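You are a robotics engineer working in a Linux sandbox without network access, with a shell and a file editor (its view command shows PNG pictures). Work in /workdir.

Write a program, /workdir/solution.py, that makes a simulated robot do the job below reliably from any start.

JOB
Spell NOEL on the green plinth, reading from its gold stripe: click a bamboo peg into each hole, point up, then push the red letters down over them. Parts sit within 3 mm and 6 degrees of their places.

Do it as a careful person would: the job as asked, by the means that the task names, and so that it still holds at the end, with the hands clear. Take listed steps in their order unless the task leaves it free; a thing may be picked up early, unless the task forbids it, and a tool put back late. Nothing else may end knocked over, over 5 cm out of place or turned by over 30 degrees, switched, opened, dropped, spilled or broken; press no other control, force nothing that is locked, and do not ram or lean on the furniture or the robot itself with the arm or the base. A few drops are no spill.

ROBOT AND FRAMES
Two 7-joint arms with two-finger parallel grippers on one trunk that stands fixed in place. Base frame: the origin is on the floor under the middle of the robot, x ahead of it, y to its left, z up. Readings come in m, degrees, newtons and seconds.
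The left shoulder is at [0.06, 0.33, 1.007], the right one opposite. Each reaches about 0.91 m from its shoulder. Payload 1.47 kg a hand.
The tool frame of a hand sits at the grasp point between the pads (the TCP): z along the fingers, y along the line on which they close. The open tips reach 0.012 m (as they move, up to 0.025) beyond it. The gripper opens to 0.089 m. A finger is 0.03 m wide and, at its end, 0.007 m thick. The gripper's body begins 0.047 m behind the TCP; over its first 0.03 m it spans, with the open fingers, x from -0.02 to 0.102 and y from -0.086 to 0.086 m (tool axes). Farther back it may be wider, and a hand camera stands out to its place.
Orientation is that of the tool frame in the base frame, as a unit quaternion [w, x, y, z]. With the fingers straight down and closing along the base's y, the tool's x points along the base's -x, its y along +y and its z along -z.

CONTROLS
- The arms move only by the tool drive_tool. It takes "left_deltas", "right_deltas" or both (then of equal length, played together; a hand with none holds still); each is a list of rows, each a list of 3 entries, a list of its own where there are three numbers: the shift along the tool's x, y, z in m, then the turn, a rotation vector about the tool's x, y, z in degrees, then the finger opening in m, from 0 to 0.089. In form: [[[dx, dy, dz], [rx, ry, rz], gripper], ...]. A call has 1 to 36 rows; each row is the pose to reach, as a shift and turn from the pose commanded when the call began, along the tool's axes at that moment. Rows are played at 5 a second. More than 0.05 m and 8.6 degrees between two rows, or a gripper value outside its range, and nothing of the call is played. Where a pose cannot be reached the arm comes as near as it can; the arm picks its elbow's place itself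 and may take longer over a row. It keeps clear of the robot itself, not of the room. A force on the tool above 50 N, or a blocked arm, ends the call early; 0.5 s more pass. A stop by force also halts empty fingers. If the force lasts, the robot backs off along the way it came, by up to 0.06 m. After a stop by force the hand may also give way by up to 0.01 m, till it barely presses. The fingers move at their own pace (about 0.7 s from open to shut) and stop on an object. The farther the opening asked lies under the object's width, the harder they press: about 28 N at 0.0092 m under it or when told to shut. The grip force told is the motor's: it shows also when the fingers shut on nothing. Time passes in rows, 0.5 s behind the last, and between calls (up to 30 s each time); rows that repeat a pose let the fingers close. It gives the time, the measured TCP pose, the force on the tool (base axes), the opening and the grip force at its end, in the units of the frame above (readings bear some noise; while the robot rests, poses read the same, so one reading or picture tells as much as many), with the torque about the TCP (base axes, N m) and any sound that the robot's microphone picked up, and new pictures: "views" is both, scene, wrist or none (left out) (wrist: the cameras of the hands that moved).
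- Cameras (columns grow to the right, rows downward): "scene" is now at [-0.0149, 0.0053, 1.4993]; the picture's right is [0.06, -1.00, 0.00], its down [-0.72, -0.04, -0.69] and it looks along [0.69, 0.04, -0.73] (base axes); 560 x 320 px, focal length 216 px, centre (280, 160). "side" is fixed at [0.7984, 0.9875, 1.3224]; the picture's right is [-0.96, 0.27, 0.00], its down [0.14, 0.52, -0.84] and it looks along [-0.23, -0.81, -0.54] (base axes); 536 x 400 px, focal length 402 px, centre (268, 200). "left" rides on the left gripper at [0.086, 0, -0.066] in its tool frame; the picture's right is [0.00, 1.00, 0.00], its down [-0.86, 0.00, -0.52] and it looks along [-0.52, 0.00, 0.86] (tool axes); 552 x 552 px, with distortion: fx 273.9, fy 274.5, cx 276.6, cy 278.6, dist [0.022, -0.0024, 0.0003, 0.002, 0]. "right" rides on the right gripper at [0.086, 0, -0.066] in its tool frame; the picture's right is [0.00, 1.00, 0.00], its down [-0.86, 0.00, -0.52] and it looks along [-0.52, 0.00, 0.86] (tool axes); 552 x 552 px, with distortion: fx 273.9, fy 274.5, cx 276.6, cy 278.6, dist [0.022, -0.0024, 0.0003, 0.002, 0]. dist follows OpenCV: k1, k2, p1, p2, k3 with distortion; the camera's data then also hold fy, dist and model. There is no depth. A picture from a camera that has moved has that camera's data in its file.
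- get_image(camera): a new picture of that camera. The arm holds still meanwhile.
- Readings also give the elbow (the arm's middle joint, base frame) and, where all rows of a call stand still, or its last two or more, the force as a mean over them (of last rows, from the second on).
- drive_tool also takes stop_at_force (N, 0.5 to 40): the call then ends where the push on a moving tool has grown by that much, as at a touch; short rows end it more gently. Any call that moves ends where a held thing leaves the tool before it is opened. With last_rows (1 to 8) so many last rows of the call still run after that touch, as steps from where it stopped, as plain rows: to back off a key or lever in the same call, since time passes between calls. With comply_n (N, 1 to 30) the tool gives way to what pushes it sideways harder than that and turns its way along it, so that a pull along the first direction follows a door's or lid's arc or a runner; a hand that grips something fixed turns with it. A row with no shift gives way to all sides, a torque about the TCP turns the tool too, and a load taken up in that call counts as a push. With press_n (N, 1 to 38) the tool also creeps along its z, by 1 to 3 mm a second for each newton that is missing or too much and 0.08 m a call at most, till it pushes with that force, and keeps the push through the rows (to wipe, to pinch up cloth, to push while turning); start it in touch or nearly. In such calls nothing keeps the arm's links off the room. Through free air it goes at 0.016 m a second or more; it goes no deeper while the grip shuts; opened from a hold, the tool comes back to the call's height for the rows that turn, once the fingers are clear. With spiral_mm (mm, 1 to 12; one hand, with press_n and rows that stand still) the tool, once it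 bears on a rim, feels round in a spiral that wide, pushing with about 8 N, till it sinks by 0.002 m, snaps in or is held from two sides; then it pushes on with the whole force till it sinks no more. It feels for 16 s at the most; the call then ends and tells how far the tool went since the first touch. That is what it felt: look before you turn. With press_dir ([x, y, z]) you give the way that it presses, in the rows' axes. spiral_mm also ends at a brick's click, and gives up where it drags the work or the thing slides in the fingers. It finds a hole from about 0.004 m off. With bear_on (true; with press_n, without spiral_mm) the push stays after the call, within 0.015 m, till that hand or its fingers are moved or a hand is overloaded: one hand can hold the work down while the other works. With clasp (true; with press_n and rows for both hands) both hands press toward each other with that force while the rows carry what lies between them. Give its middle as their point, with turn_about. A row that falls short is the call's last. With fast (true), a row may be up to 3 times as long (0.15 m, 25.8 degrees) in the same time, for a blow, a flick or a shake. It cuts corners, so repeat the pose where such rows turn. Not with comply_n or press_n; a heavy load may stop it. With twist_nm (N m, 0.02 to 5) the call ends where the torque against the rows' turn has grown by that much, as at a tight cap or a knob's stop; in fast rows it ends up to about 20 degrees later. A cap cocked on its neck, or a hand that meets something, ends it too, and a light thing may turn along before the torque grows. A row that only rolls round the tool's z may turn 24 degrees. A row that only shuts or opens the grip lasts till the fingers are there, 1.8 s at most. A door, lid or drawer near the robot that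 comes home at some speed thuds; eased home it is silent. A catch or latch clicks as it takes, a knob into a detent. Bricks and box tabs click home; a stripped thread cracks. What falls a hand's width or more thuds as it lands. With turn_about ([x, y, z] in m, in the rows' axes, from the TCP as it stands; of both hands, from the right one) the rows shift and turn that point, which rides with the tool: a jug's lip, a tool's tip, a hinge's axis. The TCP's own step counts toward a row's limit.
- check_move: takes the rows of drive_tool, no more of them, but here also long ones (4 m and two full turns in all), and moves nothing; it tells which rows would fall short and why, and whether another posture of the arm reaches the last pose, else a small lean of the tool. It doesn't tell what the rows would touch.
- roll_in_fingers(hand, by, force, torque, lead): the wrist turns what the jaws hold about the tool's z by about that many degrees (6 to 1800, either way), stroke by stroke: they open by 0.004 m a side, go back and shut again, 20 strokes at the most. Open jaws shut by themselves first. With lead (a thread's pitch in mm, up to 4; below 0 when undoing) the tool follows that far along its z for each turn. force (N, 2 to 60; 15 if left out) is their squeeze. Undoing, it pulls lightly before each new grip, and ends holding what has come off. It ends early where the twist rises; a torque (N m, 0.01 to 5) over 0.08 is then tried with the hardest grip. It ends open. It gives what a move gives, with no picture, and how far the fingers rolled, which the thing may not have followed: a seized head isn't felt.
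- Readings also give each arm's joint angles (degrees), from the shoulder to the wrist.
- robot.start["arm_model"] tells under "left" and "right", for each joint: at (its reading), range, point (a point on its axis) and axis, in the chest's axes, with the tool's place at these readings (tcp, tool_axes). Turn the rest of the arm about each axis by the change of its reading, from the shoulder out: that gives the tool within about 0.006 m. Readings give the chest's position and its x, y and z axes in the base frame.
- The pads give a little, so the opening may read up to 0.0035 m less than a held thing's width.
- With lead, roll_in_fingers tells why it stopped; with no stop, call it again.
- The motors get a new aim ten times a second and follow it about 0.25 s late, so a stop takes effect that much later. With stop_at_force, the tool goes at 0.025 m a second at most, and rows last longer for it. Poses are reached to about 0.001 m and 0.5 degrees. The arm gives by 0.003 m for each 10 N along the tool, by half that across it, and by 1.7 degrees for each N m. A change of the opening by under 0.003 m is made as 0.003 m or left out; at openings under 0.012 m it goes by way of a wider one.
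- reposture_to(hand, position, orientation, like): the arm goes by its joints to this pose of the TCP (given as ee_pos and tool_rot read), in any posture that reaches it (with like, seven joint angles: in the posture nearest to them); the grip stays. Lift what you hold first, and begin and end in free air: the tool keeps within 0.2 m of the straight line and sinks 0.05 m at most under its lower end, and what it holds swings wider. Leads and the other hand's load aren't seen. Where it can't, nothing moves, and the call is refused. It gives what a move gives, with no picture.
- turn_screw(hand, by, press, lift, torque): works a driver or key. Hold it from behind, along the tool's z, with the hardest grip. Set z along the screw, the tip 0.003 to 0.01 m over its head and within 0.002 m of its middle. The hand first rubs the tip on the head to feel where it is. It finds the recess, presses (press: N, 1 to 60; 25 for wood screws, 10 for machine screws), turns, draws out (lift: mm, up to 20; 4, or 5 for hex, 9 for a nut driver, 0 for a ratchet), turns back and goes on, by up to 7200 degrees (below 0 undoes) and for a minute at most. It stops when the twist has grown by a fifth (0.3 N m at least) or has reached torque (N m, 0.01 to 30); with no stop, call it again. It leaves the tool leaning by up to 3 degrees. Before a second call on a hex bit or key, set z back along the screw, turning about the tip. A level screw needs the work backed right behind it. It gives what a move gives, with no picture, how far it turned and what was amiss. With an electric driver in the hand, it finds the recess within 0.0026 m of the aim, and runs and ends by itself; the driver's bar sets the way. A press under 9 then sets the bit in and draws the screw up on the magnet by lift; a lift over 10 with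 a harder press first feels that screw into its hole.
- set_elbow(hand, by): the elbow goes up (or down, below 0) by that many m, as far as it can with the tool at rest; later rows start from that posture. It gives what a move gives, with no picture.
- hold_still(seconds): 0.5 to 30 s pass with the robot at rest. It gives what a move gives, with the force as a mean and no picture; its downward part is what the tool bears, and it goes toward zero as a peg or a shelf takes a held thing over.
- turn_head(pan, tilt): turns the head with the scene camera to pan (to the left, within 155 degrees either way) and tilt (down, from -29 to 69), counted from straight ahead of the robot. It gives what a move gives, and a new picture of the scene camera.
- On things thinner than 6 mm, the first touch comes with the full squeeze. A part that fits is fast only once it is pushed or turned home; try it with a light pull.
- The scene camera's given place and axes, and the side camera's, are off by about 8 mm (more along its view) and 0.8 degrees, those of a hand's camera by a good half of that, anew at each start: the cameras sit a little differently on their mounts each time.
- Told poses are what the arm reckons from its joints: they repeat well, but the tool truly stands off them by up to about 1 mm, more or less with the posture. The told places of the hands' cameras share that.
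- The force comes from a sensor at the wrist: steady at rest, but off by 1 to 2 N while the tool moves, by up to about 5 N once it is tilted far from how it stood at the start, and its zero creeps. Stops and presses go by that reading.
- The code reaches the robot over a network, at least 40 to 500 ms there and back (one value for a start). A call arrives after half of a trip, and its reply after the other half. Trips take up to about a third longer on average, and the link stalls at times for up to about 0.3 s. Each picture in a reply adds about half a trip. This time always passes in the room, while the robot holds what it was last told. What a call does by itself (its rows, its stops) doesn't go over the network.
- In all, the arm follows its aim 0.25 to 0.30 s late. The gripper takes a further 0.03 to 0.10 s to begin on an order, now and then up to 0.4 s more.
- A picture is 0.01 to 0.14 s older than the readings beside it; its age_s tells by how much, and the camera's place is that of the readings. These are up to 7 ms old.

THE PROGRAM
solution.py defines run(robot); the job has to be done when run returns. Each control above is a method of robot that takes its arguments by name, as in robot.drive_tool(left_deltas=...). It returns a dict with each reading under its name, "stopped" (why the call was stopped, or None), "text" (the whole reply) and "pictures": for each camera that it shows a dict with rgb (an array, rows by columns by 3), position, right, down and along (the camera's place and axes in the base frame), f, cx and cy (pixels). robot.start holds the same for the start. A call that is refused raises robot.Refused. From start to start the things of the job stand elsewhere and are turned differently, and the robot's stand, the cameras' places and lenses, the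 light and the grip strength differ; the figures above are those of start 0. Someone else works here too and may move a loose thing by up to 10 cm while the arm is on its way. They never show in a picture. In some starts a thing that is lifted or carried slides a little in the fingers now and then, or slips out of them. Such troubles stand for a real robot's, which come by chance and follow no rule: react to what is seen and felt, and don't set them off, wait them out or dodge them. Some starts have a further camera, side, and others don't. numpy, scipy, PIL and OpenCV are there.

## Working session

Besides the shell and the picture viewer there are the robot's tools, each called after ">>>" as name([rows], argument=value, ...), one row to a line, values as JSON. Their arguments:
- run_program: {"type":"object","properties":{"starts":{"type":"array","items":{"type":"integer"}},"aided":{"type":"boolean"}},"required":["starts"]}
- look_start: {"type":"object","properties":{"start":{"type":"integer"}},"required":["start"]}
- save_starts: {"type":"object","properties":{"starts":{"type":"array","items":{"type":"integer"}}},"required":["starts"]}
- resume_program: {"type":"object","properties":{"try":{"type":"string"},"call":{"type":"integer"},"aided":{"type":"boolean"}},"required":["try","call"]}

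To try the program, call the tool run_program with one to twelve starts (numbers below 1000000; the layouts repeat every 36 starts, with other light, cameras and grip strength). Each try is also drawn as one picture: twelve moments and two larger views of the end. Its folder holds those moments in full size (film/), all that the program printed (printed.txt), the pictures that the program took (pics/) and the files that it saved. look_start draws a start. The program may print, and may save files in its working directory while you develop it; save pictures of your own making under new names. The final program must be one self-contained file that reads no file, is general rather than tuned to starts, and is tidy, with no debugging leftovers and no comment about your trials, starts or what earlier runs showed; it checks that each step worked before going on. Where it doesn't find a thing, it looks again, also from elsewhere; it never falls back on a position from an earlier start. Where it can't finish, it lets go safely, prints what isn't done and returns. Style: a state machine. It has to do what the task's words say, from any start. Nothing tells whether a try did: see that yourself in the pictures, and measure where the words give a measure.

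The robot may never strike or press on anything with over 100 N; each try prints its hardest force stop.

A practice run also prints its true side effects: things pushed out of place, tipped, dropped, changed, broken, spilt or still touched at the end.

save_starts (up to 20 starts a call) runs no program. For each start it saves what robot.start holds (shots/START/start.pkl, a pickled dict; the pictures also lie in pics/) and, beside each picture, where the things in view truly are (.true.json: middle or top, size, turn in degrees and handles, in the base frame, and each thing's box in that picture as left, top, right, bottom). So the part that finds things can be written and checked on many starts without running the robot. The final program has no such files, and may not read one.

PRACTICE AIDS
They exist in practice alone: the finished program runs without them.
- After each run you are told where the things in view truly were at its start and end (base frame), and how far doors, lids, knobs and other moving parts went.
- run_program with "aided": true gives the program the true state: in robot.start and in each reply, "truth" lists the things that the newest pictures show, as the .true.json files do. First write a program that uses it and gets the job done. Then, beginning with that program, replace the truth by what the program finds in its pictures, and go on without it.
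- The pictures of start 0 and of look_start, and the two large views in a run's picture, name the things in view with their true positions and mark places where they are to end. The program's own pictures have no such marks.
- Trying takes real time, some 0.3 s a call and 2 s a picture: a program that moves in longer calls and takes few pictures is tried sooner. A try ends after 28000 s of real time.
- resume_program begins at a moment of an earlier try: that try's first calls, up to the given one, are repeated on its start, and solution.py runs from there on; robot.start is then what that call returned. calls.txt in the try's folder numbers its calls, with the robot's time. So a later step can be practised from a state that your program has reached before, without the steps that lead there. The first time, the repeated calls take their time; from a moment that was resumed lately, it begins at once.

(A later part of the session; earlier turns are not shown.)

View /tmp/z237.png

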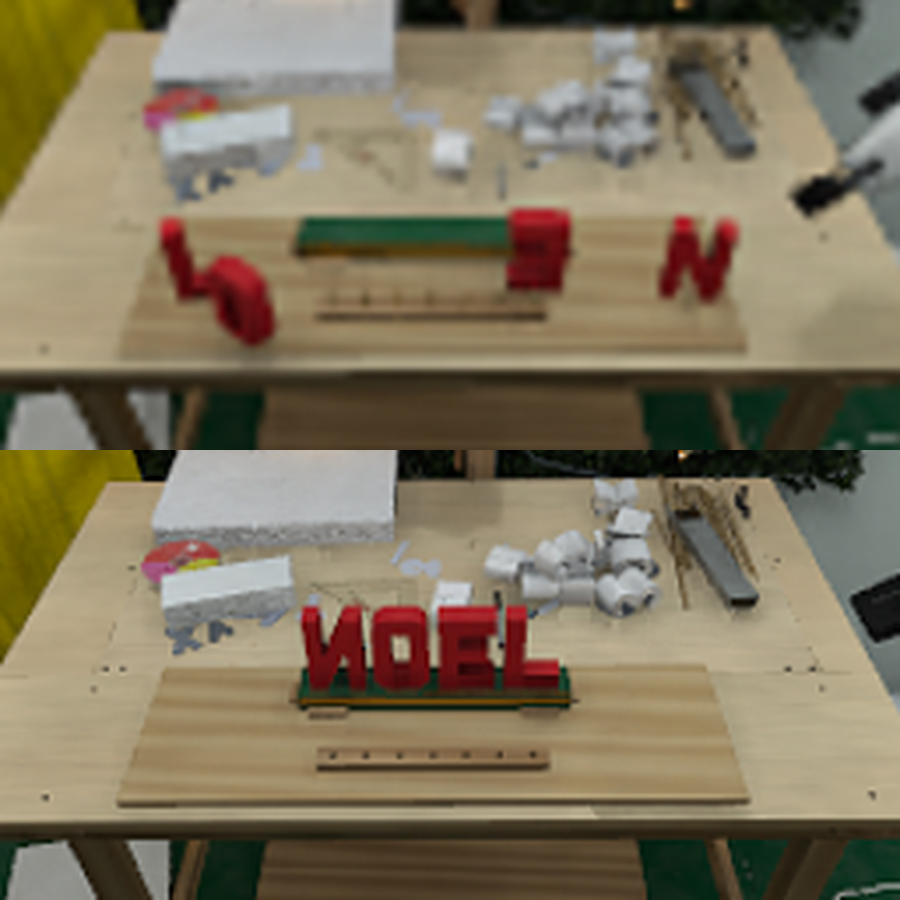

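```bash
cd /workdir; cat src/f_things.py
```

```text
# ---------------------------------------------------------------------------- the letters

LETTER_SIZE = np.array([0.07, 0.03, 0.11])
RESTS = [np.eye(3), rot(X, 180), rot(X, 90), rot(X, -90), rot(Y, 90), rot(Y, -90)]


class Shape:
    """A letter: convex outlines in millimetres, drawn out to the letter's thickness."""

    grain, least_area, tolerance = 1.5 * MM, 4e-4, 0.08
    foot = -Z * LETTER_SIZE[2] / 2

    def __init__(self, name, outlines, holes, place, look_alikes):
        self.name, self.holes = name, holes
        self.seat = pose([place * MM, 0, LETTER_SIZE[2] / 2])
        self.look_alikes = pose(rotation=[np.eye(3), *look_alikes])
        self.pieces = [np.array([[x, y, z] for y in (-15, 15) for x, z in corners]) * MM for corners in outlines]
        grid = np.moveaxis(np.mgrid[-35:36:2.5, -15:16:2.5, -55:56:2.5], 0, 3)
        face = [[any(cv2.pointPolygonTest(np.float32(corners), (x, z), True) > -1.3 for corners in outlines)
                 for x, _, z in column] for column in grid[:, 0]]
        inside = np.pad(np.broadcast_to(np.array(face)[:, None], grid.shape[:3]), 1)
        depth = ndimage.distance_transform_cdt(inside)[1:-1, 1:-1, 1:-1]
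        self.surface = grid[depth == 1] * MM
        self.sparse = grid[::2, ::3, ::2][depth[::2, ::3, ::2] == 1] * MM
        self.core = grid[2::4, 2::4, 2::5][depth[2::4, 2::4, 2::5] > 1] * MM

    def alike(self, first, second, distance, angle):
        """Whether two poses give the same silhouettes, within a distance and an angle."""
        distances, angles = apart(first, second @ self.look_alikes)
        return distances[0] < distance and angles.min() < angle

    def distinct(self, turns, angle):
        """The orientations that differ from each other by more than an angle."""
        kept = np.zeros((0, 3, 3))
        for turn in turns:
            traces = np.einsum('aij,bij->ab', kept, turn @ self.look_alikes[:, :3, :3])
            if not (traces > 1 + 2 * math.cos(math.radians(angle))).any():
                kept = np.concatenate([kept, [turn]])
        return kept

    def resting_turns(self):
        return self.distinct([rot(Z, yaw) @ rest for rest in RESTS for yaw in range(0, 360, 15)], 5)

    def all_turns(self):
        return self.distinct(Rotation.random(5000, random_state=0).as_matrix(), 18)


def bar(left, right, low, high):
    return [(left, low), (right, low), (right, high), (left, high)]


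O_SIDE = [(11, -55), (18, -54.2), (23.5, -51.9), (28.3, -48.3), (31.9, -43.5), (34.2, -38), (35, -32),
          (35, 32), (34.2, 38), (31.9, 43.5), (28.3, 48.3), (23.5, 51.9), (18, 54.2), (11, 55)]
N_STROKE = [(-35, 55), (-35, 50), (13, -55), (35, -55), (35, -50), (-13, 55)]
LETTERS = [
    Shape('N', [bar(-35, -15, -55, 55), bar(15, 35, -55, 55), N_STROKE], (0, 1), -123, [rot(Y, 180)]),
    Shape('O', [O_SIDE, [(-x, z) for x, z in O_SIDE], bar(-12, 12, 31, 55), bar(-12, 12, -55, -31)],
          (2,), -41, [rot(Y, 180), rot(Z, 180), rot(X, 180)]),
    Shape('E', [bar(-35, -11, -55, 55), bar(-35, 35, -55, -31), bar(-35, 27, -11, 11), bar(-35, 35, 31, 55)],
          (3, 4), 41, [rot(X, 180)]),
    Shape('L', [bar(-35, -11, -55, 55), bar(-35, 35, -55, -31)], (5, 6), 123, []),
]


class RedSpace:
    """The cells of a box over the table that look red from all sides."""

    CELL, RIM = 0.006, 14

    def __init__(self, evidence, low, high):
        self.corner = np.array(low) - self.CELL * self.RIM
        size = np.ceil((np.array(high) - low) / self.CELL).astype(int)
        cells = np.argwhere(np.ones(size, bool)) + self.RIM
        kept, votes = evidence.carve(self.corner + cells * self.CELL, 2)
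        self.scores = np.full(size + 2 * self.RIM, -1.5, np.float32)
        self.scores[tuple(cells[kept].T)] = np.where(votes >= 2, 1, -0.2)
        near = ndimage.maximum_filter(ndimage.binary_erosion(self.scores > 0), 7)
        self.middles = cells[near[tuple(cells.T)]]

    def guesses(self, shape, turns, levels=None):
        """Poses of a letter that fill the red cells best, a few for each place."""
        found, scores_at = [], self.scores.ravel()
        strides = np.array(self.scores.strides) // self.scores.itemsize
        cells = self.middles[self.middles.sum(1) % 2 == 0 if levels else (self.middles % 2 == 0).all(1)]
        cells = cells[::len(cells) // (60000 if levels else 6000) + 1]
        for turn in turns:
            middles, heights = cells, self.corner[2] + cells[:, 2] * self.CELL
            if levels:
                wanted = np.array(levels) + np.abs(turn[2]) @ LETTER_SIZE / 2
                nearest = wanted[np.abs(heights[:, None] - wanted).argmin(1)]
                level = np.abs(heights - nearest) < self.CELL / 2
                middles, heights = cells[level], nearest[level]
            bases, offsets = middles @ strides, np.rint(shape.core @ turn.T / self.CELL).astype(int) @ strides
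            likely = np.flatnonzero(scores_at[bases[:, None] + offsets[::7]].mean(1) > 0.1)
            scores = scores_at[bases[likely, None] + offsets].mean(1)
            while len(likely) and scores.max() > 0.3:
                tied = likely[scores > scores.max() - 0.02]
                tied = tied[np.abs(middles[tied] - middles[tied[0]]).max(1) <= 6]
                best = tied[np.abs(middles[tied] - middles[tied].mean(0)).sum(1).argmin()]
                place = [*(self.corner + middles[best] * self.CELL)[:2], heights[best]]
                found.append((scores.max(), pose(place, turn)))
                elsewhere = np.abs(middles[likely] - middles[best]).max(1) > 6
                likely, scores = likely[elsewhere], scores[elsewhere]
        kept = []
        for _, frame in sorted(found, key=lambda guess: -guess[0])[:500]:
            rivals = [other for other in kept if np.linalg.norm(other[:3, 3] - frame[:3, 3]) < 0.045]
            if len(rivals) < 6 and len(kept) < 24 and not any(shape.alike(frame, other, 0.02, 35) for other in rivals):
                kept.append(frame)
        return kept


def find_letters(views, shapes, others, low, high, top):
    """Poses of those letters that the views show beyond doubt within a box, and doubtful ones.

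    Letters are sought at rest on the table, the board or the plinth first, then in any pose.
    """
    sure, doubtful = {}, {}
    for tumbled in (False, True):
        known = [*others, *sure.items()]
        evidence = Evidence(views, 'red', known)
        space, fits = RedSpace(evidence, low, high), []
        for shape in shapes:
            if shape not in sure:
                guesses = space.guesses(shape, shape.resting_turns, [top + TABLE, top + BOARD, top])
                fits += [(shape, evidence.refine(shape, frame, AT_REST), 1.0) for frame in guesses]
                if tumbled:
                    fits += [(shape, evidence.refine(shape, frame, ANYHOW, (9, 9, 7, 7, 5, 3, 2)), 0.98)
                             for frame in space.guesses(shape, shape.all_turns) + guesses[:6]]
        chosen, leads = {}, {}
        while fits:
            evidence = Evidence(views, 'red', [*known, *chosen.items()])
            gains = np.array([favour * evidence.gain(shape, frame) for shape, frame, favour in fits])
            if gains.max() < 1e-3:
                break
            shape, frame, _ = fits[gains.argmax()]
            rivals = [gain for gain, (other, rival, _) in zip(gains, fits) if apart(frame, rival)[0] < 0.05
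                      and not (other is shape and shape.alike(frame, rival, 0.012, 20))]
            chosen[shape], leads[shape] = frame, 1 - max(rivals, default=0) / gains.max()
            fits = [fit for fit, gain in zip(fits, gains) if fit[0] is not shape and gain > 1e-3]
        doubtful = {}
        for shape, frame in chosen.items():
            evidence = Evidence(views, 'red', [*known, *(pair for pair in chosen.items() if pair[0] is not shape)])
            clear = evidence.fits(shape, frame, 0.06 if tumbled else 0.025) and leads[shape] > 0.025
            (sure if clear else doubtful)[shape] = frame
        if len(sure) == len(shapes):
            break
    return sure, doubtful


def hole_contrast(view, shape, frame, others):
    """How plainly the lower end of a letter at this pose shows holes; None if it isn't seen well."""
    sight = view.camera[:3, 3] - apply(frame, -Z * LETTER_SIZE[2] / 2)
    if -unit(sight) @ frame[:3, 2] < 0.5 or np.linalg.norm(sight) > 0.33:
        return None
    screen = silhouette(view, [pair for pair in others if view.depths(pair[1][:3, 3]) < view.depths(frame[:3, 3])])
    colour = cv2.GaussianBlur(view.rgb[..., 0] - view.rgb[..., 1], (0, 0), 0.7)
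    patch, dips = level_grid(np.arange(-8, 9), np.arange(-10, 11), -52) * MM, []
    for hole in shape.holes:
        points = apply(frame, patch + X * (HOLES[hole, 0] - shape.seat[0, 3]))
        if view.sees(points).all() and (view.sample(view.red, points) > 0).mean() > 0.6 \
                and not view.sample(screen, points).any():
            shades = view.sample(colour, points)
            dips.append((1 - shades / ndimage.grey_closing(shades, 13).clip(5))[4:-4, 5:-5].max())
    return np.mean(dips) if dips else None


# ---------------------------------------------------------------------------- the pegs

PEG_LENGTH, PEG_RADIUS, HOLE_DEPTH, RACK_SHOWING = 0.038, 0.004, 0.018, 0.026
RACK_HOLES = np.array([[x * MM, -0.12, -0.012] for x in range(-120, 121, 40)])
PEG_TURNS = [pose(rotation=rot(Z, heading)) for heading in range(0, 360, 15)]
POINT = ((0, 0.7 * MM), (5.5 * MM, PEG_RADIUS))        # the radii of a peg's ends, going inward
FOOT = ((0, 3.3 * MM), (MM, PEG_RADIUS))


class Peg:
    """A peg; its frame has its origin at the point, and z away from the foot."""

    name, foot = 'peg', -Z * PEG_LENGTH
    grain, least_area, tolerance = 0.6 * MM, 4e-5, 0.8

    def __init__(self, frame, rim=None, hole=None):
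        self.frame, self.hole, self.clicked = frame, hole, False
        self.home = False                       # whether it is pressed in as far as it goes
        self.rim = rim                          # the level of the rack or plinth that it stands in

    @property
    def showing(self):
        return PEG_LENGTH if self.rim is None else np.clip(self.frame[2, 3] - self.rim, 0.01, PEG_LENGTH)

    @property
    def pieces(self):
        ring = np.array([rot(Z, angle) @ X for angle in range(0, 360, 36)])
        return [np.vstack([ring * radius - Z * depth for depth, radius in (*POINT, (self.showing, PEG_RADIUS))])]

    @property
    def surface(self):
        return skin(block((-3, 3), (-3, 3), (-self.showing / MM, 0)), 0.002)

    sparse = surface

    @property
    def standing(self):
        return slant_of(self.frame[:3, 2]) < 25


PATTERN_STEP = 0.2 * MM
ALONG, ACROSS = np.mgrid[-30:31, -32:33] * PATTERN_STEP


def best_match(view, image, origin, axes, pattern, reach):
    """Slide a pattern over a plane through an origin: the point where it fits best, and how well."""
    middle = np.array(pattern.shape) // 2
    rows, columns = middle + np.rint(np.array(reach) / PATTERN_STEP).astype(int)
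    grid = origin + PATTERN_STEP * np.moveaxis(np.mgrid[-rows:rows + 1, -columns:columns + 1], 0, 2) @ axes
    scores = cv2.matchTemplate(view.sample(image, grid), cv2.GaussianBlur(np.float32(pattern), (0, 0), 2),
                               cv2.TM_CCOEFF_NORMED)
    return grid[tuple(middle + np.unravel_index(scores.argmax(), scores.shape))], scores.max()


def locate_hole(view, near):
    """The middle of an open hole of the plinth, and how well it shows."""
    green = view.rgb[..., 1]
    usual = np.median(view.sample(green, near + level_grid(*[np.arange(-12, 13) * MM] * 2, 0.0)))
    return best_match(view, np.minimum(green, 0.8 * usual), near, np.array([X, Y]),
                      np.hypot(ALONG, ACROSS) > 4.4 * MM, (0.008, 0.008))


def locate_end(view, end, inward, outline, reach):
    """A peg's end of some outline, sought across the line of sight, and how well it shows."""
    sight = unit(end - view.camera[:3, 3])
    across = unit(np.cross(sight, inward))
    along = np.cross(sight, across)
    depths = np.arange(0, 0.02, PATTERN_STEP)
    radii = np.hypot((ALONG[..., None] - depths * (along @ inward)) / max(abs(sight @ inward), 0.1), ACROSS[..., None])
    image = np.clip(view.yellow - view.carrier.board_yellow, 0.03, 0.2)
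    return best_match(view, image, end, np.array([along, across]),
                      (radii < np.interp(depths, *zip(*outline))).any(-1), (reach, 3 * MM))


def peg_at(middle, axis):
    """The pose of a peg with this middle and this direction from its foot to its point; lying, its x points down."""
    level = unit(np.cross(Z, axis)) if axis[2] < 0.999 else Y
    return pose(middle + axis * PEG_LENGTH / 2, np.c_[np.cross(level, axis), level, axis])


def rests(frame, plinth):
    """Whether a peg at this pose bears on the table or the kit, without reaching into them."""
    line = apply(inverse(plinth) @ frame, np.linspace(0.1, 0.9, 9)[:, None] * Peg.foot)
    return 0 < (line[:, 2] - kit_levels(line)).min() < 2.2 * PEG_RADIUS


def stray_evidence(views, known, plinth):
    """Evidence for a stray peg: rack and plinth may hide it, and the rack's shaded walls look like it."""
    evidence = Evidence(views, 'bamboo', known)
    for (view, image), part in itertools.product(zip(views, evidence.images), (RACK, PLINTH)):
        xs, ys, level = part
        top, base = (view.cover([apply(plinth, block(xs, ys, [z / MM] * 2))]) > 0 for z in (level, BOARD))
        image[grown(top & ~base, 2) & (image < 0)] = 0
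        image[grown(base & ~top, 2) & (image > 0) & (part is RACK)] = 0
    return evidence


def yellow_lumps(evidence, plinth):
    """The middles and long axes of lumps on the table that look like bamboo from all sides."""
    grid = np.moveaxis(np.mgrid[-0.65:0.65:0.003, -0.25:0.3:0.003, TABLE + 0.003:0.04:0.003], 0, 3).astype(np.float32)
    heights = grid[..., 2] - kit_levels(grid[:, :, :1])
    free = np.flatnonzero((heights > 2 * MM) & (heights < PEG_LENGTH + 4 * MM))
    kept, votes = evidence.carve(apply(plinth, grid.reshape(-1, 3)[free]), 1)
    solid = np.zeros(grid.shape[:3], bool)
    solid.ravel()[free[kept[votes >= 2]]] = True
    labels, _ = ndimage.label(solid)
    for label, window in enumerate(ndimage.find_objects(labels), 1):
        inside = labels[window] == label
        points = apply(plinth, grid[window][inside])
        if 15 < len(points) < 600 and heights[window][inside].min() < 0.009:
            yield points.mean(0), np.linalg.svd(points - points.mean(0), full_matrices=False)[2][0]


def find_pegs(views, known, plinth, leniency):
    """Pegs at rest that the views show, apart from the known ones, and places that are in doubt.

    With a leniency that grows from 0 to 1, less clear a sight of a peg will do.
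    """
    evidence = stray_evidence(views, [(peg, peg.frame) for peg in known], plinth)
    found, doubtful = [], []
    for middle, axis in yellow_lumps(evidence, plinth):
        ground = middle * [1, 1, 0] + Z * (plinth[2, 3] + kit_levels(apply(inverse(plinth), middle)))
        peg, level = Peg(None), unit(axis * [1, 1, 0])
        fits = [(evidence.best(peg, [peg_at(place, axis)], hold), favour) for place, axis, hold, favour in (
            (ground + Z * PEG_RADIUS, level, AT_REST, 1.0), (ground + Z * PEG_LENGTH / 2, Z, AT_REST, 1.0),
            (middle, axis * np.sign(axis[2]), ANYHOW, 0.93))]
        peg.frame = max(fits, key=lambda fit: fit[1] * evidence.gain(peg, fit[0]) * rests(fit[0], plinth))[0]
        lead = 1 if peg.standing else sum(point_lead(view, peg) for view in views)
        if lead < 0:
            peg.frame = evidence.refine(peg, peg_at(apply(peg.frame, peg.foot / 2), -peg.frame[:3, 2]), AT_REST)
        misfit = evidence.misfit(peg, peg.frame)
        if misfit is not None and misfit < 0.4 and rests(peg.frame, plinth):
            clear = misfit < 0.08 + 0.22 * leniency and abs(lead) > 0.08 - 0.075 * leniency
            (found if clear else doubtful).append((misfit, peg))
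    found, doubtful = (sorted(pairs, key=lambda pair: pair[0]) for pairs in (found, doubtful))
    return [peg for _, peg in found], [apply(peg.frame, peg.foot / 2) for _, peg in doubtful]


def point_lead(view, peg):
    """How much better a peg's ends fit as they are than changed round, if a view shows them near and from the side."""
    ends, axis = apply(peg.frame, [0 * Z, peg.foot]), peg.frame[:3, 2]
    sight = ends.mean(0) - view.camera[:3, 3]
    if np.linalg.norm(sight) > 0.25 or abs(unit(sight) @ axis) > 0.75 or not view.sees(ends).all():
        return 0.0
    scores = np.array([[locate_end(view, end, inward, outline, 5 * MM)[1] for outline in (POINT, FOOT)]
                       for end, inward in zip(ends, (-axis, axis))])
    return ((scores.max(1) > 0.8) * (scores @ [1, -1])) @ [1, -1]
```

```bash
cd /workdir; cat src/i_scene.py
```

```text
# ---------------------------------------------------------------------------- what is known of the table

class Scene:
    """Where the plinth, the letters and the pegs are, and where they can be put."""

    def __init__(self, arms):
        self.arms, self.plinth = arms, None
        self.letters, self.pegs = {}, []
        self.seated = set()                     # letters on their pegs; lifted again, they would take the plinth along
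        self.lost = dict.fromkeys(LETTERS)      # letters to look for, and where they were last
        self.peg_last_seen = None
        self.kit = self.clutter = Relief(0.0)
        self.blamed = []                        # arms and tool poses at which something went wrong

    @property
    def top(self):
        return self.plinth[2, 3]

    def set_plinth(self, plinth):
        self.plinth, self.kit = plinth, kit_relief(plinth)

    def shift(self, by):
        """The board has slid, with all that is on it."""
        self.set_plinth(pose(by) @ self.plinth)
        for thing, frame in [*self.things(Shape), *self.things(Peg)]:
            self.put(thing, pose(by) @ frame)

    def local(self, points):
        return apply(inverse(self.plinth), points)

    def seats(self, shape):
        """The poses in which a letter reads right; the O does either way round."""
        return [self.plinth @ shape.seat @ turn for turn in shape.look_alikes if turn[2, 2] > 0]

    def nearest_seat(self, shape):
        return min(self.seats(shape), key=lambda seat: apart(seat, self.letters[shape])[1])

    def is_on_pegs(self, shape):
        step = inverse(self.nearest_seat(shape)) @ self.letters[shape]
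        return np.abs(apply(step, shape.foot) - shape.foot).max() < 0.012 and np.linalg.norm(turn_of(step)) < 20

    def sits_right(self, shape, height, angle):
        """Whether a letter that is on its pegs is also all the way down and straight, within these limits."""
        step = inverse(self.nearest_seat(shape)) @ self.letters[shape]
        return step[2, 3] < height and np.linalg.norm(turn_of(step)) < angle

    def things(self, kind, without=None):
        pairs = self.letters.items() if kind is Shape else [(peg, peg.frame) for peg in self.pegs]
        return [pair for pair in pairs if pair[0] is not without]

    def frame_of(self, thing):
        return thing.frame if isinstance(thing, Peg) else self.letters[thing]

    def put(self, thing, frame):
        if isinstance(thing, Peg):
            thing.frame = frame
        else:
            self.letters[thing] = frame
            self.lost.pop(thing, None)

    def lose(self, thing):
        if isinstance(thing, Peg):
            self.pegs.remove(thing)
            self.peg_last_seen = thing.frame[:3, 3]
        else:
            self.lost[thing] = self.letters.pop(thing)[:3, 3]
            self.seated.discard(thing)

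    def obstacles(self, without=None):
        """The kit with the things on it; a letter that is lost might stand anywhere."""
        top = USUAL_TOP if self.plinth is None else self.top
        ground = Relief(top + BOARD + LETTER_SIZE[2] + 0.005) if self.lost else self.kit
        return ground.plus([apply(frame, thing.surface) for kind in (Shape, Peg)
                            for thing, frame in self.things(kind, without)])

    def relief(self, without=None):
        return Relief(np.maximum(self.obstacles(without).heights, self.clutter.heights))

    def evidence(self, views, thing):
        others = self.things(type(thing), thing)
        if isinstance(thing, Shape):
            return Evidence(views, 'red', others)
        return stray_evidence(views, others, self.plinth) if thing.rim is None else Evidence(views, 'bamboo', others)

    @property
    def open_holes(self):
        return [hole for hole in range(len(HOLES)) if all(peg.hole != hole for peg in self.pegs)]

    def free_spots(self, without):
        """A few points on each end of the board, those with the most room around them first."""
        obstacles, ranked = self.obstacles(without), []
        for side in (1, -1):
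            spots = apply(self.plinth, [[side * x, y, BOARD] for x in (0.24, 0.28, 0.32)
                                        for y in (-0.125, -0.08, -0.035, 0.01)])
            room = sum(obstacles.under(spots, berth) < self.top + BOARD + MM for berth in (0.03, 0.045, 0.06, 0.08))
            ranked += sorted(zip(-room, range(len(spots)), spots))[:6]
        return [spot for room, _, spot in sorted(ranked, key=lambda entry: entry[:2]) if room]

    def resting_places(self, shape, rests, ends_only=False):
        """Free places on the board for a letter, in each of some ways of resting."""
        spots = [(side * x, y) for side in (1, -1) for x in (235, 280, 325) for y in (-125, -80, -35, 10)]
        spots += [] if ends_only else [(x, -76) for x in range(-180, 181, 60)]
        obstacles, places = self.obstacles(shape), []
        for rest, yaw in itertools.product(rests, range(0, 360, 30)):
            height = np.abs(rest[2]) @ LETTER_SIZE / 2
            frames = pose([[x * MM, y * MM, BOARD + height] for x, y in spots], rot(Z, yaw) @ rest)
            for frame in frames:
                points = apply(frame, shape.sparse)
                if (kit_levels(points * [1.015, 1.04, 1]) == BOARD).all():
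                    points = apply(self.plinth, points)
                    if obstacles.under(points, 0.012).max() < self.top + BOARD + MM:
                        crowded = obstacles.under(points, 0.04).max() > self.top + 0.005
                        places.append(Place(self.plinth @ frame, [0.025 * Z], 0.2 * crowded))
        return places

    def way_to_seat(self, shape):
        """Ways from a seat with their costs; between seated neighbours a letter comes from the front."""
        above, front = 0.032 * Z, -0.062 * self.plinth[:3, 1]
        number = LETTERS.index(shape)
        if self.seated & set(LETTERS[max(number - 1, 0):number] + LETTERS[number + 1:number + 2]):
            return [([above, above + front], 0.0), ([above], 0.8)]
        return [([above], 0.0)]

    def letter_sources(self, shape):
        """A letter that stands on an edge may be taken with a lean: it tips into the grip."""
        frame = self.letters[shape]
        x, y, z = self.local(frame[:3, 3])
        if abs(x) < 0.2 and abs(y) < 0.04 and z > 0.045:
            ways = self.way_to_seat(shape)
        else:
            ways = [([0.025 * Z], 0.0)]
        leans = (0, 5, -5, 10, -10, 20, -20, 30, -30) if abs(frame[2, 1]) < 0.3 else (0,)
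        pivot, edge = pose(frame[:3, 3] + 0.02 * Z), unit(np.cross(frame[:3, 1], Z))
        return [Place(pivot @ pose(rotation=rot(edge, lean)) @ inverse(pivot) @ frame, way,
                      cost + abs(lean) / 8 + 3 * (abs(lean) > 10), exacting=lean != 0)
                for lean in leans for way, cost in ways]

    def leaning(self, frame, lean):
        """Where the arm is too short for a letter that is upright on the plinth, its top leans toward the reader."""
        return self.plinth @ pose(rotation=rot(X, lean)) @ inverse(self.plinth) @ frame

    def letter_goals(self, shape):
        return [Place(self.leaning(seat, lean), way, cost + 1.5 * (lean / 5) ** 1.5, exacting=True, home=True)
                for seat in self.seats(shape) for lean in (0, 5, 10) for way, cost in self.way_to_seat(shape)]

    def plan(self, thing, grasps, sources, stages, goals, held):
        """The cost and the first move of a plan; `held` is the arm and the grasp that have the thing already."""
        if not goals:
            return np.inf, None
        if held:
            arm, grasp = held
            grasps, sources = [grasp, *grasps], [Place(arm.commanded @ inverse(grasp.tool), [])]
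        planner = Planner(self.arms, thing, grasps, sources, stages, goals,
                          self.obstacles(thing), self.clutter, self.blamed)
        if held:
            planner.begin_in_hand(arm)
        return planner.plan()

    def plan_letter(self, shape, staging, held=None):
        """To the letter's seat; with `staging`, by way of the board if that is easier."""
        upward = self.letters[shape][2, :3]
        rests = [np.eye(3), *(rest for rest in RESTS[2:] if rest[2] @ upward > 0.5 or upward[2] < -0.5)]
        sources, stages = self.letter_sources(shape), self.resting_places(shape, rests) if staging else []
        return self.plan(shape, letter_grasps(shape), sources, stages, self.letter_goals(shape), held)

    def plan_aside(self, shape, held=None, suits=lambda frame: True):
        """To an end of the board, upright if that can be."""
        nearest = max(RESTS, key=lambda rest: rest[2] @ self.letters[shape][2, :3])
        goals = self.resting_places(shape, [np.eye(3)], ends_only=True)
        if nearest is not RESTS[0]:
            goals += [replace(place, cost=place.cost + 2) for place in self.resting_places(shape, [nearest], True)]
        goals = [goal for goal in goals if suits(goal.frame)]
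        return self.plan(shape, letter_grasps(shape), self.letter_sources(shape), [], goals, held)

    def plan_truing(self, shape):
        """For a letter on its pegs: a grip turns it straight, the finger tips press it down."""
        seat, frame = self.nearest_seat(shape), self.letters[shape]
        upright = pose(apply(frame, -shape.foot) - apply(seat, -shape.foot)) @ seat
        turned = abs(turn_of(inverse(seat) @ frame)[2]) > 3 and len(shape.holes) == 1
        places = [Place(self.leaning(upright, lean), [], lean / 5, home=True) for lean in (0, 5)[:1 + turned]]
        return self.plan(shape, letter_grasps(shape) if turned else letter_presses(shape), places, [], places, None)

    def in_hole(self, hole, depth=HOLE_DEPTH):
        """The pose of a peg that stands so deep in a hole."""
        return self.plinth @ pose(HOLES[hole] + Z * (PEG_LENGTH - depth))

    def plan_press(self, peg, grasps):
        """For a peg that stands in its hole."""
        up = (peg.frame[2, 3] - self.in_hole(peg.hole)[2, 3]) * Z
        sources = [Place(pose(peg.frame[:3, 3], turn[:3, :3]), []) for turn in PEG_TURNS]
        goals = [Place(pose(-up) @ source.frame, [up], home=True, hole=peg.hole) for source in sources]
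        return self.plan(peg, grasps, sources, [], goals, None)

    def peg_places(self, peg, standing):
        """Free places on the board for a peg."""
        if standing:
            return [Place(pose(spot + Z * PEG_LENGTH) @ turn, [0.022 * Z], number / 20)
                    for number, spot in enumerate(self.free_spots(peg)) for turn in PEG_TURNS]
        return [Place(peg_at(spot + Z * PEG_RADIUS, turn[:3, 0]), [0.03 * Z], 0.5)
                for spot in self.free_spots(peg) for turn in PEG_TURNS[::2]]

    def plan_peg(self, peg, holes, held=None):
        """Into one of the holes, as far as it goes without a press.

        Only a deep grasp is firm enough for that, so a lying peg is first stood up on the board.
        """
        if not peg.standing:
            middle, axis = apply(peg.frame, peg.foot / 2), peg.frame[:3, 2]
            if abs(axis[2]) < 0.2:
                middle[2] += np.clip(self.kit.under(middle, 0) + PEG_RADIUS - middle[2], 0, 2 * MM)
                axis = unit(axis * [1, 1, 0])
            source = Place(peg_at(middle, axis), [0.03 * Z])
            return self.plan(peg, lying_peg_grasps() + wall_grasps(source.frame, self.plinth), [source],
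                             self.peg_places(peg, False), self.peg_places(peg, True), held)
        cover = self.obstacles(peg).under(apply(self.plinth, HOLES), 0.008) - self.top
        goals = [Place(self.in_hole(hole, 0.012) @ turn, [0.024 * Z], exacting=True, hole=hole)
                 for hole in holes if cover[hole] < MM for turn in PEG_TURNS]
        sources = [Place(peg.frame @ turn, [0.022 * Z]) for turn in PEG_TURNS]
        if peg.rim is not None:
            return self.plan(peg, standing_peg_grasps(22), sources, [], goals, held)
        grasps = standing_peg_grasps(22) + standing_peg_grasps(12, False, 0.009)
        return self.plan(peg, grasps, sources, self.peg_places(peg, True), goals, held)


class Eyes:
    """Takes pictures, and puts the hand cameras where they are needed."""

    ELBOW_ROOM = 0.23

    def __init__(self, robot, readings, scene):
        self.robot, self.readings, self.scene, self.arms = robot, readings, scene, scene.arms
        self.views = []                         # the pictures since anything last moved

    def other(self, arm):
        return self.arms[arm is self.arms[0]]

    def nearer_arm(self, target):
        return min(self.arms, key=lambda arm: np.linalg.norm(arm.model.shoulder - target))

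    def picture(self, arm):
        self.readings.update(self.robot.get_image(camera=arm.side))
        self.views.append(View(self.readings['pictures'][arm.side], self.arms, arm))
        return self.views[-1]

    def go_to_view(self, arm, target, heading, pitch, distance, roll=None, keep_off=()):
        """Aim a camera at a target from about this direction, clear of some postures of the other arm."""
        relief = self.scene.relief()
        for tool, posture in itertools.islice(viewpoints(arm, target, heading, pitch, distance, roll, relief), 4):
            links = arm.model.links(posture)
            if all(gap_between(links, chain) > self.ELBOW_ROOM for chain in keep_off):
                if not keep_off and gap_between(links, self.other(arm).links) < self.ELBOW_ROOM + 0.05:
                    self.park(self.other(arm))
                try:
                    arm.open_to(WIDE_OPEN)
                    travel(arm, tool, relief, posture)
                    return True
                except Trouble:
                    continue
        return False

    def look(self, arm, target, heading, pitch, distance, roll=None):
        """A picture of a target, or None; the heading counts outward from the shoulder's line to it."""
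        heading = heading_of(target - arm.model.shoulder) + arm.outward * heading
        if self.go_to_view(arm, target, heading, pitch, distance, roll and roll * arm.outward):
            return self.picture(arm)
        return None

    def park(self, arm):
        """Draw a hand back to its own side, with its camera on the table."""
        middle = self.scene.plinth[:3, 3] if self.scene.plinth is not None else np.array([0.7, 0.0, USUAL_TOP])
        sight = middle - [0.27, middle[1] + 0.42 * arm.outward, 1.08]
        if not self.go_to_view(arm, middle, heading_of(sight), 35, np.linalg.norm(sight), 0,
                               keep_off=[self.other(arm).links[:2]]):
            raise Trouble(f'the {arm.side} hand cannot be drawn back')

    def post_observer(self, move):
        """Put the idle hand out of a move's way, and if possible where it sees the move's end."""
        arm, target = self.other(move.arm), move.target.frame[:3, 3]
        chains = [move.arm.links, *(move.arm.model.links(posture) for posture in move.trail[::2])]
        sight = target - apply(arm.tool, CAMERA_PLACE)
        aimed = unit(sight) @ arm.tool[:3, :3] @ rot(Y, -CAMERA_AIM)[:, 2] > 0.87 and np.linalg.norm(sight) < 0.5
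        clear = min(gap_between(arm.links, chain) for chain in chains) > self.ELBOW_ROOM
        if clear and arm.width > 0.08 and (aimed or move.target.hole is not None):
            return
        for heading, pitch, distance in ((40, 25, 0.33), (55, 25, 0.4), (55, 30, 0.5), (60, 30, 0.65)):
            if move.target.hole is None and \
                    self.go_to_view(arm, target, -arm.outward * heading, pitch, distance, keep_off=chains):
                return
        self.park(arm)
```

```bash
cd /workdir; sed -n 1,340p src/j_job.py
```

```text
# ---------------------------------------------------------------------------- the job

State = enum.Enum('State', """FIND_PLINTH SURVEY CHOOSE FIND_LETTERS CHECK_ENDS FIND_PEGS APPROACH GRIP CARRY
                              CHECK_GRIP AIM_PEG ENTER_HOLE SINK_PEG PRESS_PEG PUSH_LETTER PRESS_LETTER SET_DOWN
                              LET_GO INSPECT_PEGS INSPECT_SIGN RECOVER PUT_AWAY FINISH DONE""")


class Job:
    """The state machine: each state is the method of its name, and gives the next state."""

    MOST_TROUBLES, MOST_MOVES, MOST_SEARCHES = 25, 60, 12
    ON_POINTS = 0.017                           # a letter that stays so high rests on the pegs' points
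    STILL = np.zeros((12, 2))                   # ways to stir a peg, in mm ahead and aside
    SPIRAL = np.array([(0.6 + row / 20) * np.array([1.3, 0.8]) * (rot(Z, 40 * row) @ X)[:2] for row in range(36)])
    PEG_TRIES = np.array([0 * X, *(rot(Z, angle) @ X * 2.8 * MM for angle in (0, 180, 60, 240, 120, 300))])
    LETTER_TRIES = np.array([(0, 0, 0), (0, 2, 0), (0, -2, 0), (3.5, 0, 0), (-3.5, 0, 0)]) * MM
    ROCKING = np.array([(3 * math.sin(row * math.pi / 12), 0.8 * math.sin(row * math.pi / 2)) for row in range(25)])

    def __init__(self, robot):
        self.robot, self.readings = robot, dict(robot.start)
        self.arms = [Arm(robot, self.readings, side) for side in ('left', 'right')]
        self.scene = Scene(self.arms)
        self.eyes = Eyes(robot, self.readings, self.scene)
        self.thing = self.move = None           # what is being moved, and how
        self.holding = self.pegs_inspected = False
        self.unsure_ends = set()                # letters that may be the other way up
        self.askew = set()                      # letters that are on their pegs, but don't sit right
        self.tries = collections.Counter()

    def run(self):
        state = State.FIND_PLINTH
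        while state is not State.DONE:
            try:
                state = getattr(self, state.name.lower())()
            except (Trouble, self.robot.Refused) as trouble:
                print(f'{state.name}: {trouble}')
                state = State.RECOVER if self.may_try('trouble', self.MOST_TROUBLES) else State.FINISH

    def may_try(self, what, limit):
        self.tries[what] += 1
        return self.tries[what] <= limit

    def may_repeat(self, what, limit):
        """The same, counted anew for each move."""
        return self.may_try((self.tries['move'], what), limit)

    # ------------------------------------------------------------------------ looking

    def find_plinth(self):
        """Find the plinth roughly: in the first pictures, else with the hands aside and the head turned."""
        if not self.may_try(State.FIND_PLINTH, 5):
            return State.FINISH
        pictures = self.robot.start['pictures']
        if self.tries[State.FIND_PLINTH] > 1:
            for arm in self.arms:
                self.eyes.park(arm)
            pan = (0, 25, -25, 0)[self.tries[State.FIND_PLINTH] - 2]
            self.readings.update(self.robot.turn_head(pan=pan, tilt=45))
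            views = [View(self.readings['pictures']['scene'], self.arms), *map(self.eyes.picture, self.arms)]
        else:
            views = [View(pictures['scene'], self.arms), *(View(pictures[a.side], self.arms, a) for a in self.arms)]
        plinth = spot_plinth(views)
        if plinth is None:
            return State.FIND_PLINTH
        self.scene.set_plinth(plinth)
        return State.SURVEY

    def survey(self):
        """Look all over the table with both hands; the holes give the plinth's pose and the cameras' mounts."""
        scene, eyes, sightings = self.scene, self.eyes, []
        eyes.views = []
        for arm in self.arms:
            for aside, *aim in ((0, -45, 45, 0.32, 0), (0, 0, 70, 0.24, -70), (0, 20, 70, 0.24, -170),
                                (0, 50, 45, 0.32, -170), (0.3, 40, 40, 0.32), (0.31, -40, 40, 0.32)):
                view = eyes.look(arm, apply(scene.plinth, [-arm.outward * aside, -0.04, 0]), *aim)
                match = view and match_holes(view, scene.plinth)
                if match:
                    sightings.append((view, *match[:2]))
                    if len(sightings) == 1:
                        scene.set_plinth(match[2])
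            if sum(view.carrier is arm for view, _, _ in sightings) < 2:
                print(f'The {arm.side} camera does not find the holes.')
                return State.FIND_PLINTH
        plinth, residual = calibrate(sightings, scene.plinth, self.arms)
        if residual > 0.4:
            print('The sightings of the holes do not agree.')
            return State.FIND_PLINTH
        for view in eyes.views:
            view.recalibrated()
        scene.set_plinth(plinth)
        scene.clutter = Relief(0.0).plus([find_clutter(eyes.views, plinth)])
        self.spot_standing_pegs(eyes.views)
        return State.CHOOSE

    def spot_standing_pegs(self, views):
        """Add the pegs that the views show in the rack or in the plinth's holes."""
        scene = self.scene
        for peg in [*(Peg(pose(slot + Z * RACK_SHOWING), slot[2]) for slot in apply(scene.plinth, RACK_HOLES)),
                    *(Peg(scene.in_hole(hole, 0.01), scene.top, hole) for hole in scene.open_holes)]:
            if len(scene.pegs) < len(HOLES) and all(apart(peg.frame, other.frame)[0] > 0.01 for other in scene.pegs):
                evidence = scene.evidence(views, peg)
                frame = evidence.refine(peg, peg.frame, UPRIGHT)
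                if evidence.fits(peg, frame, 0.35) and np.linalg.norm((frame - peg.frame)[:2, 3]) < 3 * MM:
                    scene.pegs.append(peg)
                    if peg.hole is not None:
                        peg.frame = frame

    def look_around(self, target, distance, round_):
        """Three pictures of a place; each round takes them from other sides."""
        arm, self.eyes.views = self.eyes.nearer_arm(target), self.eyes.views[-3:]
        for heading, pitch in ((-60, 40), (0, 70), (60, 40)) if round_ % 2 else ((-100, 55), (0, 35), (100, 55)):
            self.eyes.look(arm, target, heading, pitch, distance)

    def sweep(self, round_):
        """A place to search: the middle of the board first, then farther out on both sides."""
        return apply(self.scene.plinth, [(0, -0.3, 0.3, -0.5, 0.5)[round_ % 5], -0.05, BOARD])

    def find_letters(self):
        """Find the lost letters in the pictures at hand, or take more."""
        scene, middle = self.scene, self.scene.plinth[:3, 3]
        sure, doubtful = {}, {}
        if len(self.eyes.views) >= 3:
            sure, doubtful = find_letters(self.eyes.views, list(scene.lost), scene.things(Shape),
                                          middle + [-0.25, -0.65, TABLE], middle + [0.28, 0.65, 0.14], scene.top)
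        for shape, frame in sure.items():
            scene.put(shape, frame)
            self.tries[shape, 'search'] = 0
            if len(shape.look_alikes) > 1 and not self.settle_ends(shape, self.eyes.views):
                if abs(frame[2, 2]) > 0.9:
                    scene.put(shape, max(frame @ shape.look_alikes, key=lambda turned: turned[2, 2]))
                else:
                    self.unsure_ends.add(shape)
        for shape, last_seen in list(scene.lost.items())[:1]:
            if not self.may_try((shape, 'search'), self.MOST_SEARCHES):
                print(f'The {shape.name} cannot be found.')
                del scene.lost[shape]
                break
            round_ = self.tries[shape, 'search']
            if shape in doubtful and round_ % 3:
                self.look_around(doubtful[shape][:3, 3], 0.24, round_)
            elif round_ == 1 and last_seen is not None:
                self.look_around(last_seen, 0.3, round_)
            else:
                self.look_around(self.sweep(round_), 0.3, round_)
        return State.CHOOSE

    def settle_ends(self, shape, views):
        """Turn a letter's pose the way round in which its holes are at its foot; False if no end was seen."""
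        ways = self.scene.letters[shape] @ shape.look_alikes[:2]
        lead, others = 0.0, self.scene.things(Shape, shape)
        for view, (sign, frame) in itertools.product(views, zip((1, -1), ways)):
            contrast = hole_contrast(view, shape, frame, others)
            lead += 0 if contrast is None else sign * (contrast - 0.3)
        if abs(lead) > 0.1:
            self.scene.put(shape, ways[int(lead < 0)])
        return abs(lead) > 0.1

    def check_ends(self):
        """Look at the ends of a letter that reads the same both ways up."""
        shape = self.unsure_ends.pop()
        if shape not in self.scene.letters:
            return State.CHOOSE
        ways = self.scene.letters[shape] @ shape.look_alikes[:2]
        arm, views = self.eyes.nearer_arm(ways[0, :3, 3]), []
        ways = sorted(ways, key=lambda frame: -frame[:3, 2] @ unit(frame[:3, 3] - arm.model.shoulder))
        for (turn, distance), frame in itertools.product(((0, 0.17), (25, 0.14), (-25, 0.2)), ways):
            end = apply(frame, -Z * LETTER_SIZE[2] / 2)
            pitch = max(slant_of(frame[:3, 2]) - 90, 30)
            if self.eyes.go_to_view(arm, end, heading_of(frame[:3, 2]) + turn, pitch, distance):
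                views.append(self.eyes.picture(arm))
                if not self.measure(shape, views[-1:], AT_REST) or self.settle_ends(shape, views):
                    break
        return State.CHOOSE

    def measure(self, thing, views, hold):
        """Bring a thing's pose up to date; if the views show that it has gone, it is lost."""
        evidence = self.scene.evidence(views, thing)
        frame = evidence.refine(thing, self.scene.frame_of(thing), hold)
        misfit = evidence.misfit(thing, frame)
        if misfit is not None and misfit > thing.tolerance * (1 + (thing in self.scene.seated)):
            print(f'The {thing.name} is not where it was.')
            self.scene.lose(thing)
            self.eyes.views = list(views)
            return False
        if misfit is not None and misfit < 0.45:
            self.scene.put(thing, frame)
        return True

    def letters_stay(self, views):
        """Whether the loose letters that the views show from near by are still about where they were."""
        scene = self.scene
        over_plinth = [view for view in views if view.camera[2, 3] > scene.top + 0.07]
        for shape, frame in scene.things(Shape, self.thing):
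            near = [view for view in over_plinth if apart(view.camera, frame)[0] < 0.5]
            misfit = None if shape in scene.seated else scene.evidence(near, shape).misfit(shape, frame)
            if misfit is not None and misfit > 0.4 and self.may_try((shape, 'moved'), 4):
                print(f'The {shape.name} has been moved.')
                scene.lose(shape)
                self.eyes.views = list(views)
        return not scene.lost

    def find_pegs(self):
        """Find the lost pegs in the pictures at hand, or take more: near ones where something shows."""
        scene, views, leads = self.scene, self.eyes.views[-6:], []
        if len(views) >= 3:
            self.spot_standing_pegs(views)
            found, leads = find_pegs(views, scene.pegs, scene.plinth, min(self.tries[State.FIND_PEGS] / 4, 1))
            found = [peg for peg in found if self.may_try(tuple(peg.frame[:3, 3].round(2)), 4)]
            scene.pegs += found[:len(HOLES) - len(scene.pegs)]
        if len(scene.pegs) == len(HOLES):
            self.tries[State.FIND_PEGS] = 0
        elif self.may_try(State.FIND_PEGS, self.MOST_SEARCHES):
            round_ = self.tries[State.FIND_PEGS]
            lead = next((lead for lead in leads if self.may_repeat(tuple(lead.round(2)), 2)), None)
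            if lead is not None:
                self.look_around(lead, 0.15, round_)
            elif round_ == 1 and scene.peg_last_seen is not None:
                self.look_around(scene.peg_last_seen * [1, 1, 0] + Z * scene.top, 0.22, round_)
            else:
                self.look_around(self.sweep(round_), 0.26, round_)
        return State.CHOOSE

    def inspect_pegs(self):
        """See from two sides that each peg stands in its hole, and all the way down."""
        scene = self.scene
        views = [view for arm in self.arms
                 if (view := self.eyes.look(arm, apply(scene.plinth, [-0.07 * arm.outward, 0, 0.01]), -5, 30, 0.25))]
        covered = [hole for shape in scene.seated for hole in shape.holes]
        self.pegs_inspected = True
        for peg in [peg for peg in scene.pegs if peg.hole not in covered]:
            if self.measure(peg, views, UPRIGHT) and peg.showing > PEG_LENGTH - HOLE_DEPTH + 2.5 * MM:
                print(f'The peg in hole {peg.hole + 1} stands proud.')
                peg.home = not self.may_try(('proud', peg.hole), 2)
        self.letters_stay(views)
        return State.CHOOSE

    def inspect_sign(self):
        """See from two sides and from above that each letter sits in its place; if in doubt, it is trued once."""
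        scene, target = self.scene, apply(self.scene.plinth, Z * 0.05)
        looks = [(self.arms[0], target, 0, 75, 0.28), *((arm, target, -10, 25, 0.3) for arm in self.arms)]
        views = [view for look in looks if (view := self.eyes.look(*look))]
        seated = set(scene.seated)
        scene.seated = {shape for shape in seated if self.measure(shape, views, ANYHOW) and scene.is_on_pegs(shape)}
        limits = {shape: (2.5 * MM, 4.5) if self.tries[shape, 'truing'] else (1.5 * MM, 3.5) for shape in seated}
        self.askew = {shape for shape in scene.seated if not scene.sits_right(shape, *limits[shape])}
        return State.FINISH if scene.seated == seated and not self.askew else State.CHOOSE

    # ------------------------------------------------------------------------ deciding

    def choose(self):
        """What is unknown comes first, then the pegs, then the letters."""
        scene = self.scene
        self.thing = self.move = None
        scene.seated |= {shape for shape in scene.letters if not scene.open_holes and scene.is_on_pegs(shape)}
        if scene.lost:
            return State.FIND_LETTERS
        if self.unsure_ends:
            return State.CHECK_ENDS
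        if len(scene.pegs) < len(HOLES) and self.tries[State.FIND_PEGS] <= self.MOST_SEARCHES:
            return State.FIND_PEGS
        if not all(peg.home for peg in scene.pegs):
            plans = itertools.chain(self.peg_plans(), self.clearing_plans())
        elif scene.open_holes:
            return State.FINISH
        elif not self.pegs_inspected:
            return State.INSPECT_PEGS
        elif scene.seated != set(scene.letters):
            plans = self.letter_plans()
        elif self.askew:
            plans = ((shape, scene.plan_truing(shape)[1]) for shape in LETTERS
                     if shape in self.askew and self.may_try((shape, 'truing'), 3))
        else:
            return State.INSPECT_SIGN
        self.thing, self.move = next((plan for plan in plans if plan[1]), (None, None))
        return State.APPROACH if self.move and self.may_try('move', self.MOST_MOVES) else State.FINISH

    def peg_plans(self):
        """A peg in a hole is pressed with the finger tips and in the grip by turns; only the grip frees a jam.

        Stray pegs come next.  Those in the rack go to the open holes in the same order, or else to any of them.
        """
        scene = self.scene
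        for peg in scene.pegs:
            if peg.hole is not None and not peg.home:
                grip_first = self.tries['press', peg.hole] % 2 or peg.showing > PEG_LENGTH - 0.009
                for grasps in (finger_presses(), standing_peg_grasps(14))[::-1 if grip_first else 1]:
                    yield peg, scene.plan_press(peg, grasps)[1]
        loose = [peg for peg in scene.pegs if peg.hole is None]
        loose.sort(key=lambda peg: scene.local(peg.frame[:3, 3])[0])
        choices = [(peg, scene.open_holes) for peg in loose if peg.rim is None]
        choices += [(peg, [hole]) for peg, hole in zip(loose, scene.open_holes) if peg.rim is not None]
        choices += [(peg, scene.open_holes) for peg in loose if peg.rim is not None]
        for peg, holes in choices:
            yield peg, scene.plan_peg(peg, holes)[1]

    def clearing_plans(self):
        """Letters that are in the way of the pegs go farther off, the nearest first."""
        scene = self.scene
        wanted = [peg.frame[:3, 3] for peg in scene.pegs if not peg.home]
        wanted += [scene.in_hole(hole)[:3, 3] for hole in scene.open_holes]

        def gap(frame):
            return np.linalg.norm(frame[:3, 3] - wanted, axis=1).min()

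        for shape, frame in sorted(scene.letters.items(), key=lambda pair: gap(pair[1])):
            if shape not in scene.seated and gap(frame) < 0.2 and self.may_try((shape, 'aside'), 3):
                yield shape, scene.plan_aside(shape, suits=lambda place: gap(place) > gap(frame) + 0.04)[1]

    def letter_plans(self):
        """The letter that is easiest to seat comes first; before it, any that seated letters would hem in."""
        scene = self.scene
        loose = [shape for shape in LETTERS if shape in scene.letters and shape not in scene.seated]
        near = [shape for shape in loose if (np.abs(scene.local(scene.letters[shape][:3, 3])[:2]) < [0.2, 0.11]).all()]
        far = [shape for shape in loose if shape not in near]
        for shapes, staging in itertools.product((near, far), (False, True)):
            plans = [(*scene.plan_letter(shape, staging), shape) for shape in shapes]
            for cost, move, shape in sorted(plans, key=lambda plan: plan[0]):
                if staging or cost < 2 * Planner.REGRASP:
                    yield shape, move

    def replan_in_hand(self, grasp):
        """Go on with the thing as it now sits in the fingers."""
        scene, thing, held = self.scene, self.thing, (self.move.arm, grasp)
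        scene.put(thing, self.move.arm.commanded @ inverse(grasp.tool))
        if isinstance(thing, Peg):
            wanted = [hole for hole in scene.open_holes if hole == self.move.target.hole]
            move = scene.plan_peg(thing, wanted, held)[1] or scene.plan_peg(thing, scene.open_holes, held)[1]
        else:
            move = self.pegs_inspected and scene.plan_letter(thing, True, held)[1] or scene.plan_aside(thing, held)[1]
        if not move:
            print(f'There is no way on with the {thing.name} as it sits in the fingers.')
            return State.PUT_AWAY
        self.move = move
        self.eyes.post_observer(move)
        return State.CARRY

    # ------------------------------------------------------------------------ moving things

    def blame(self, tool):
        self.scene.blamed.append((self.move.arm, tool))
```

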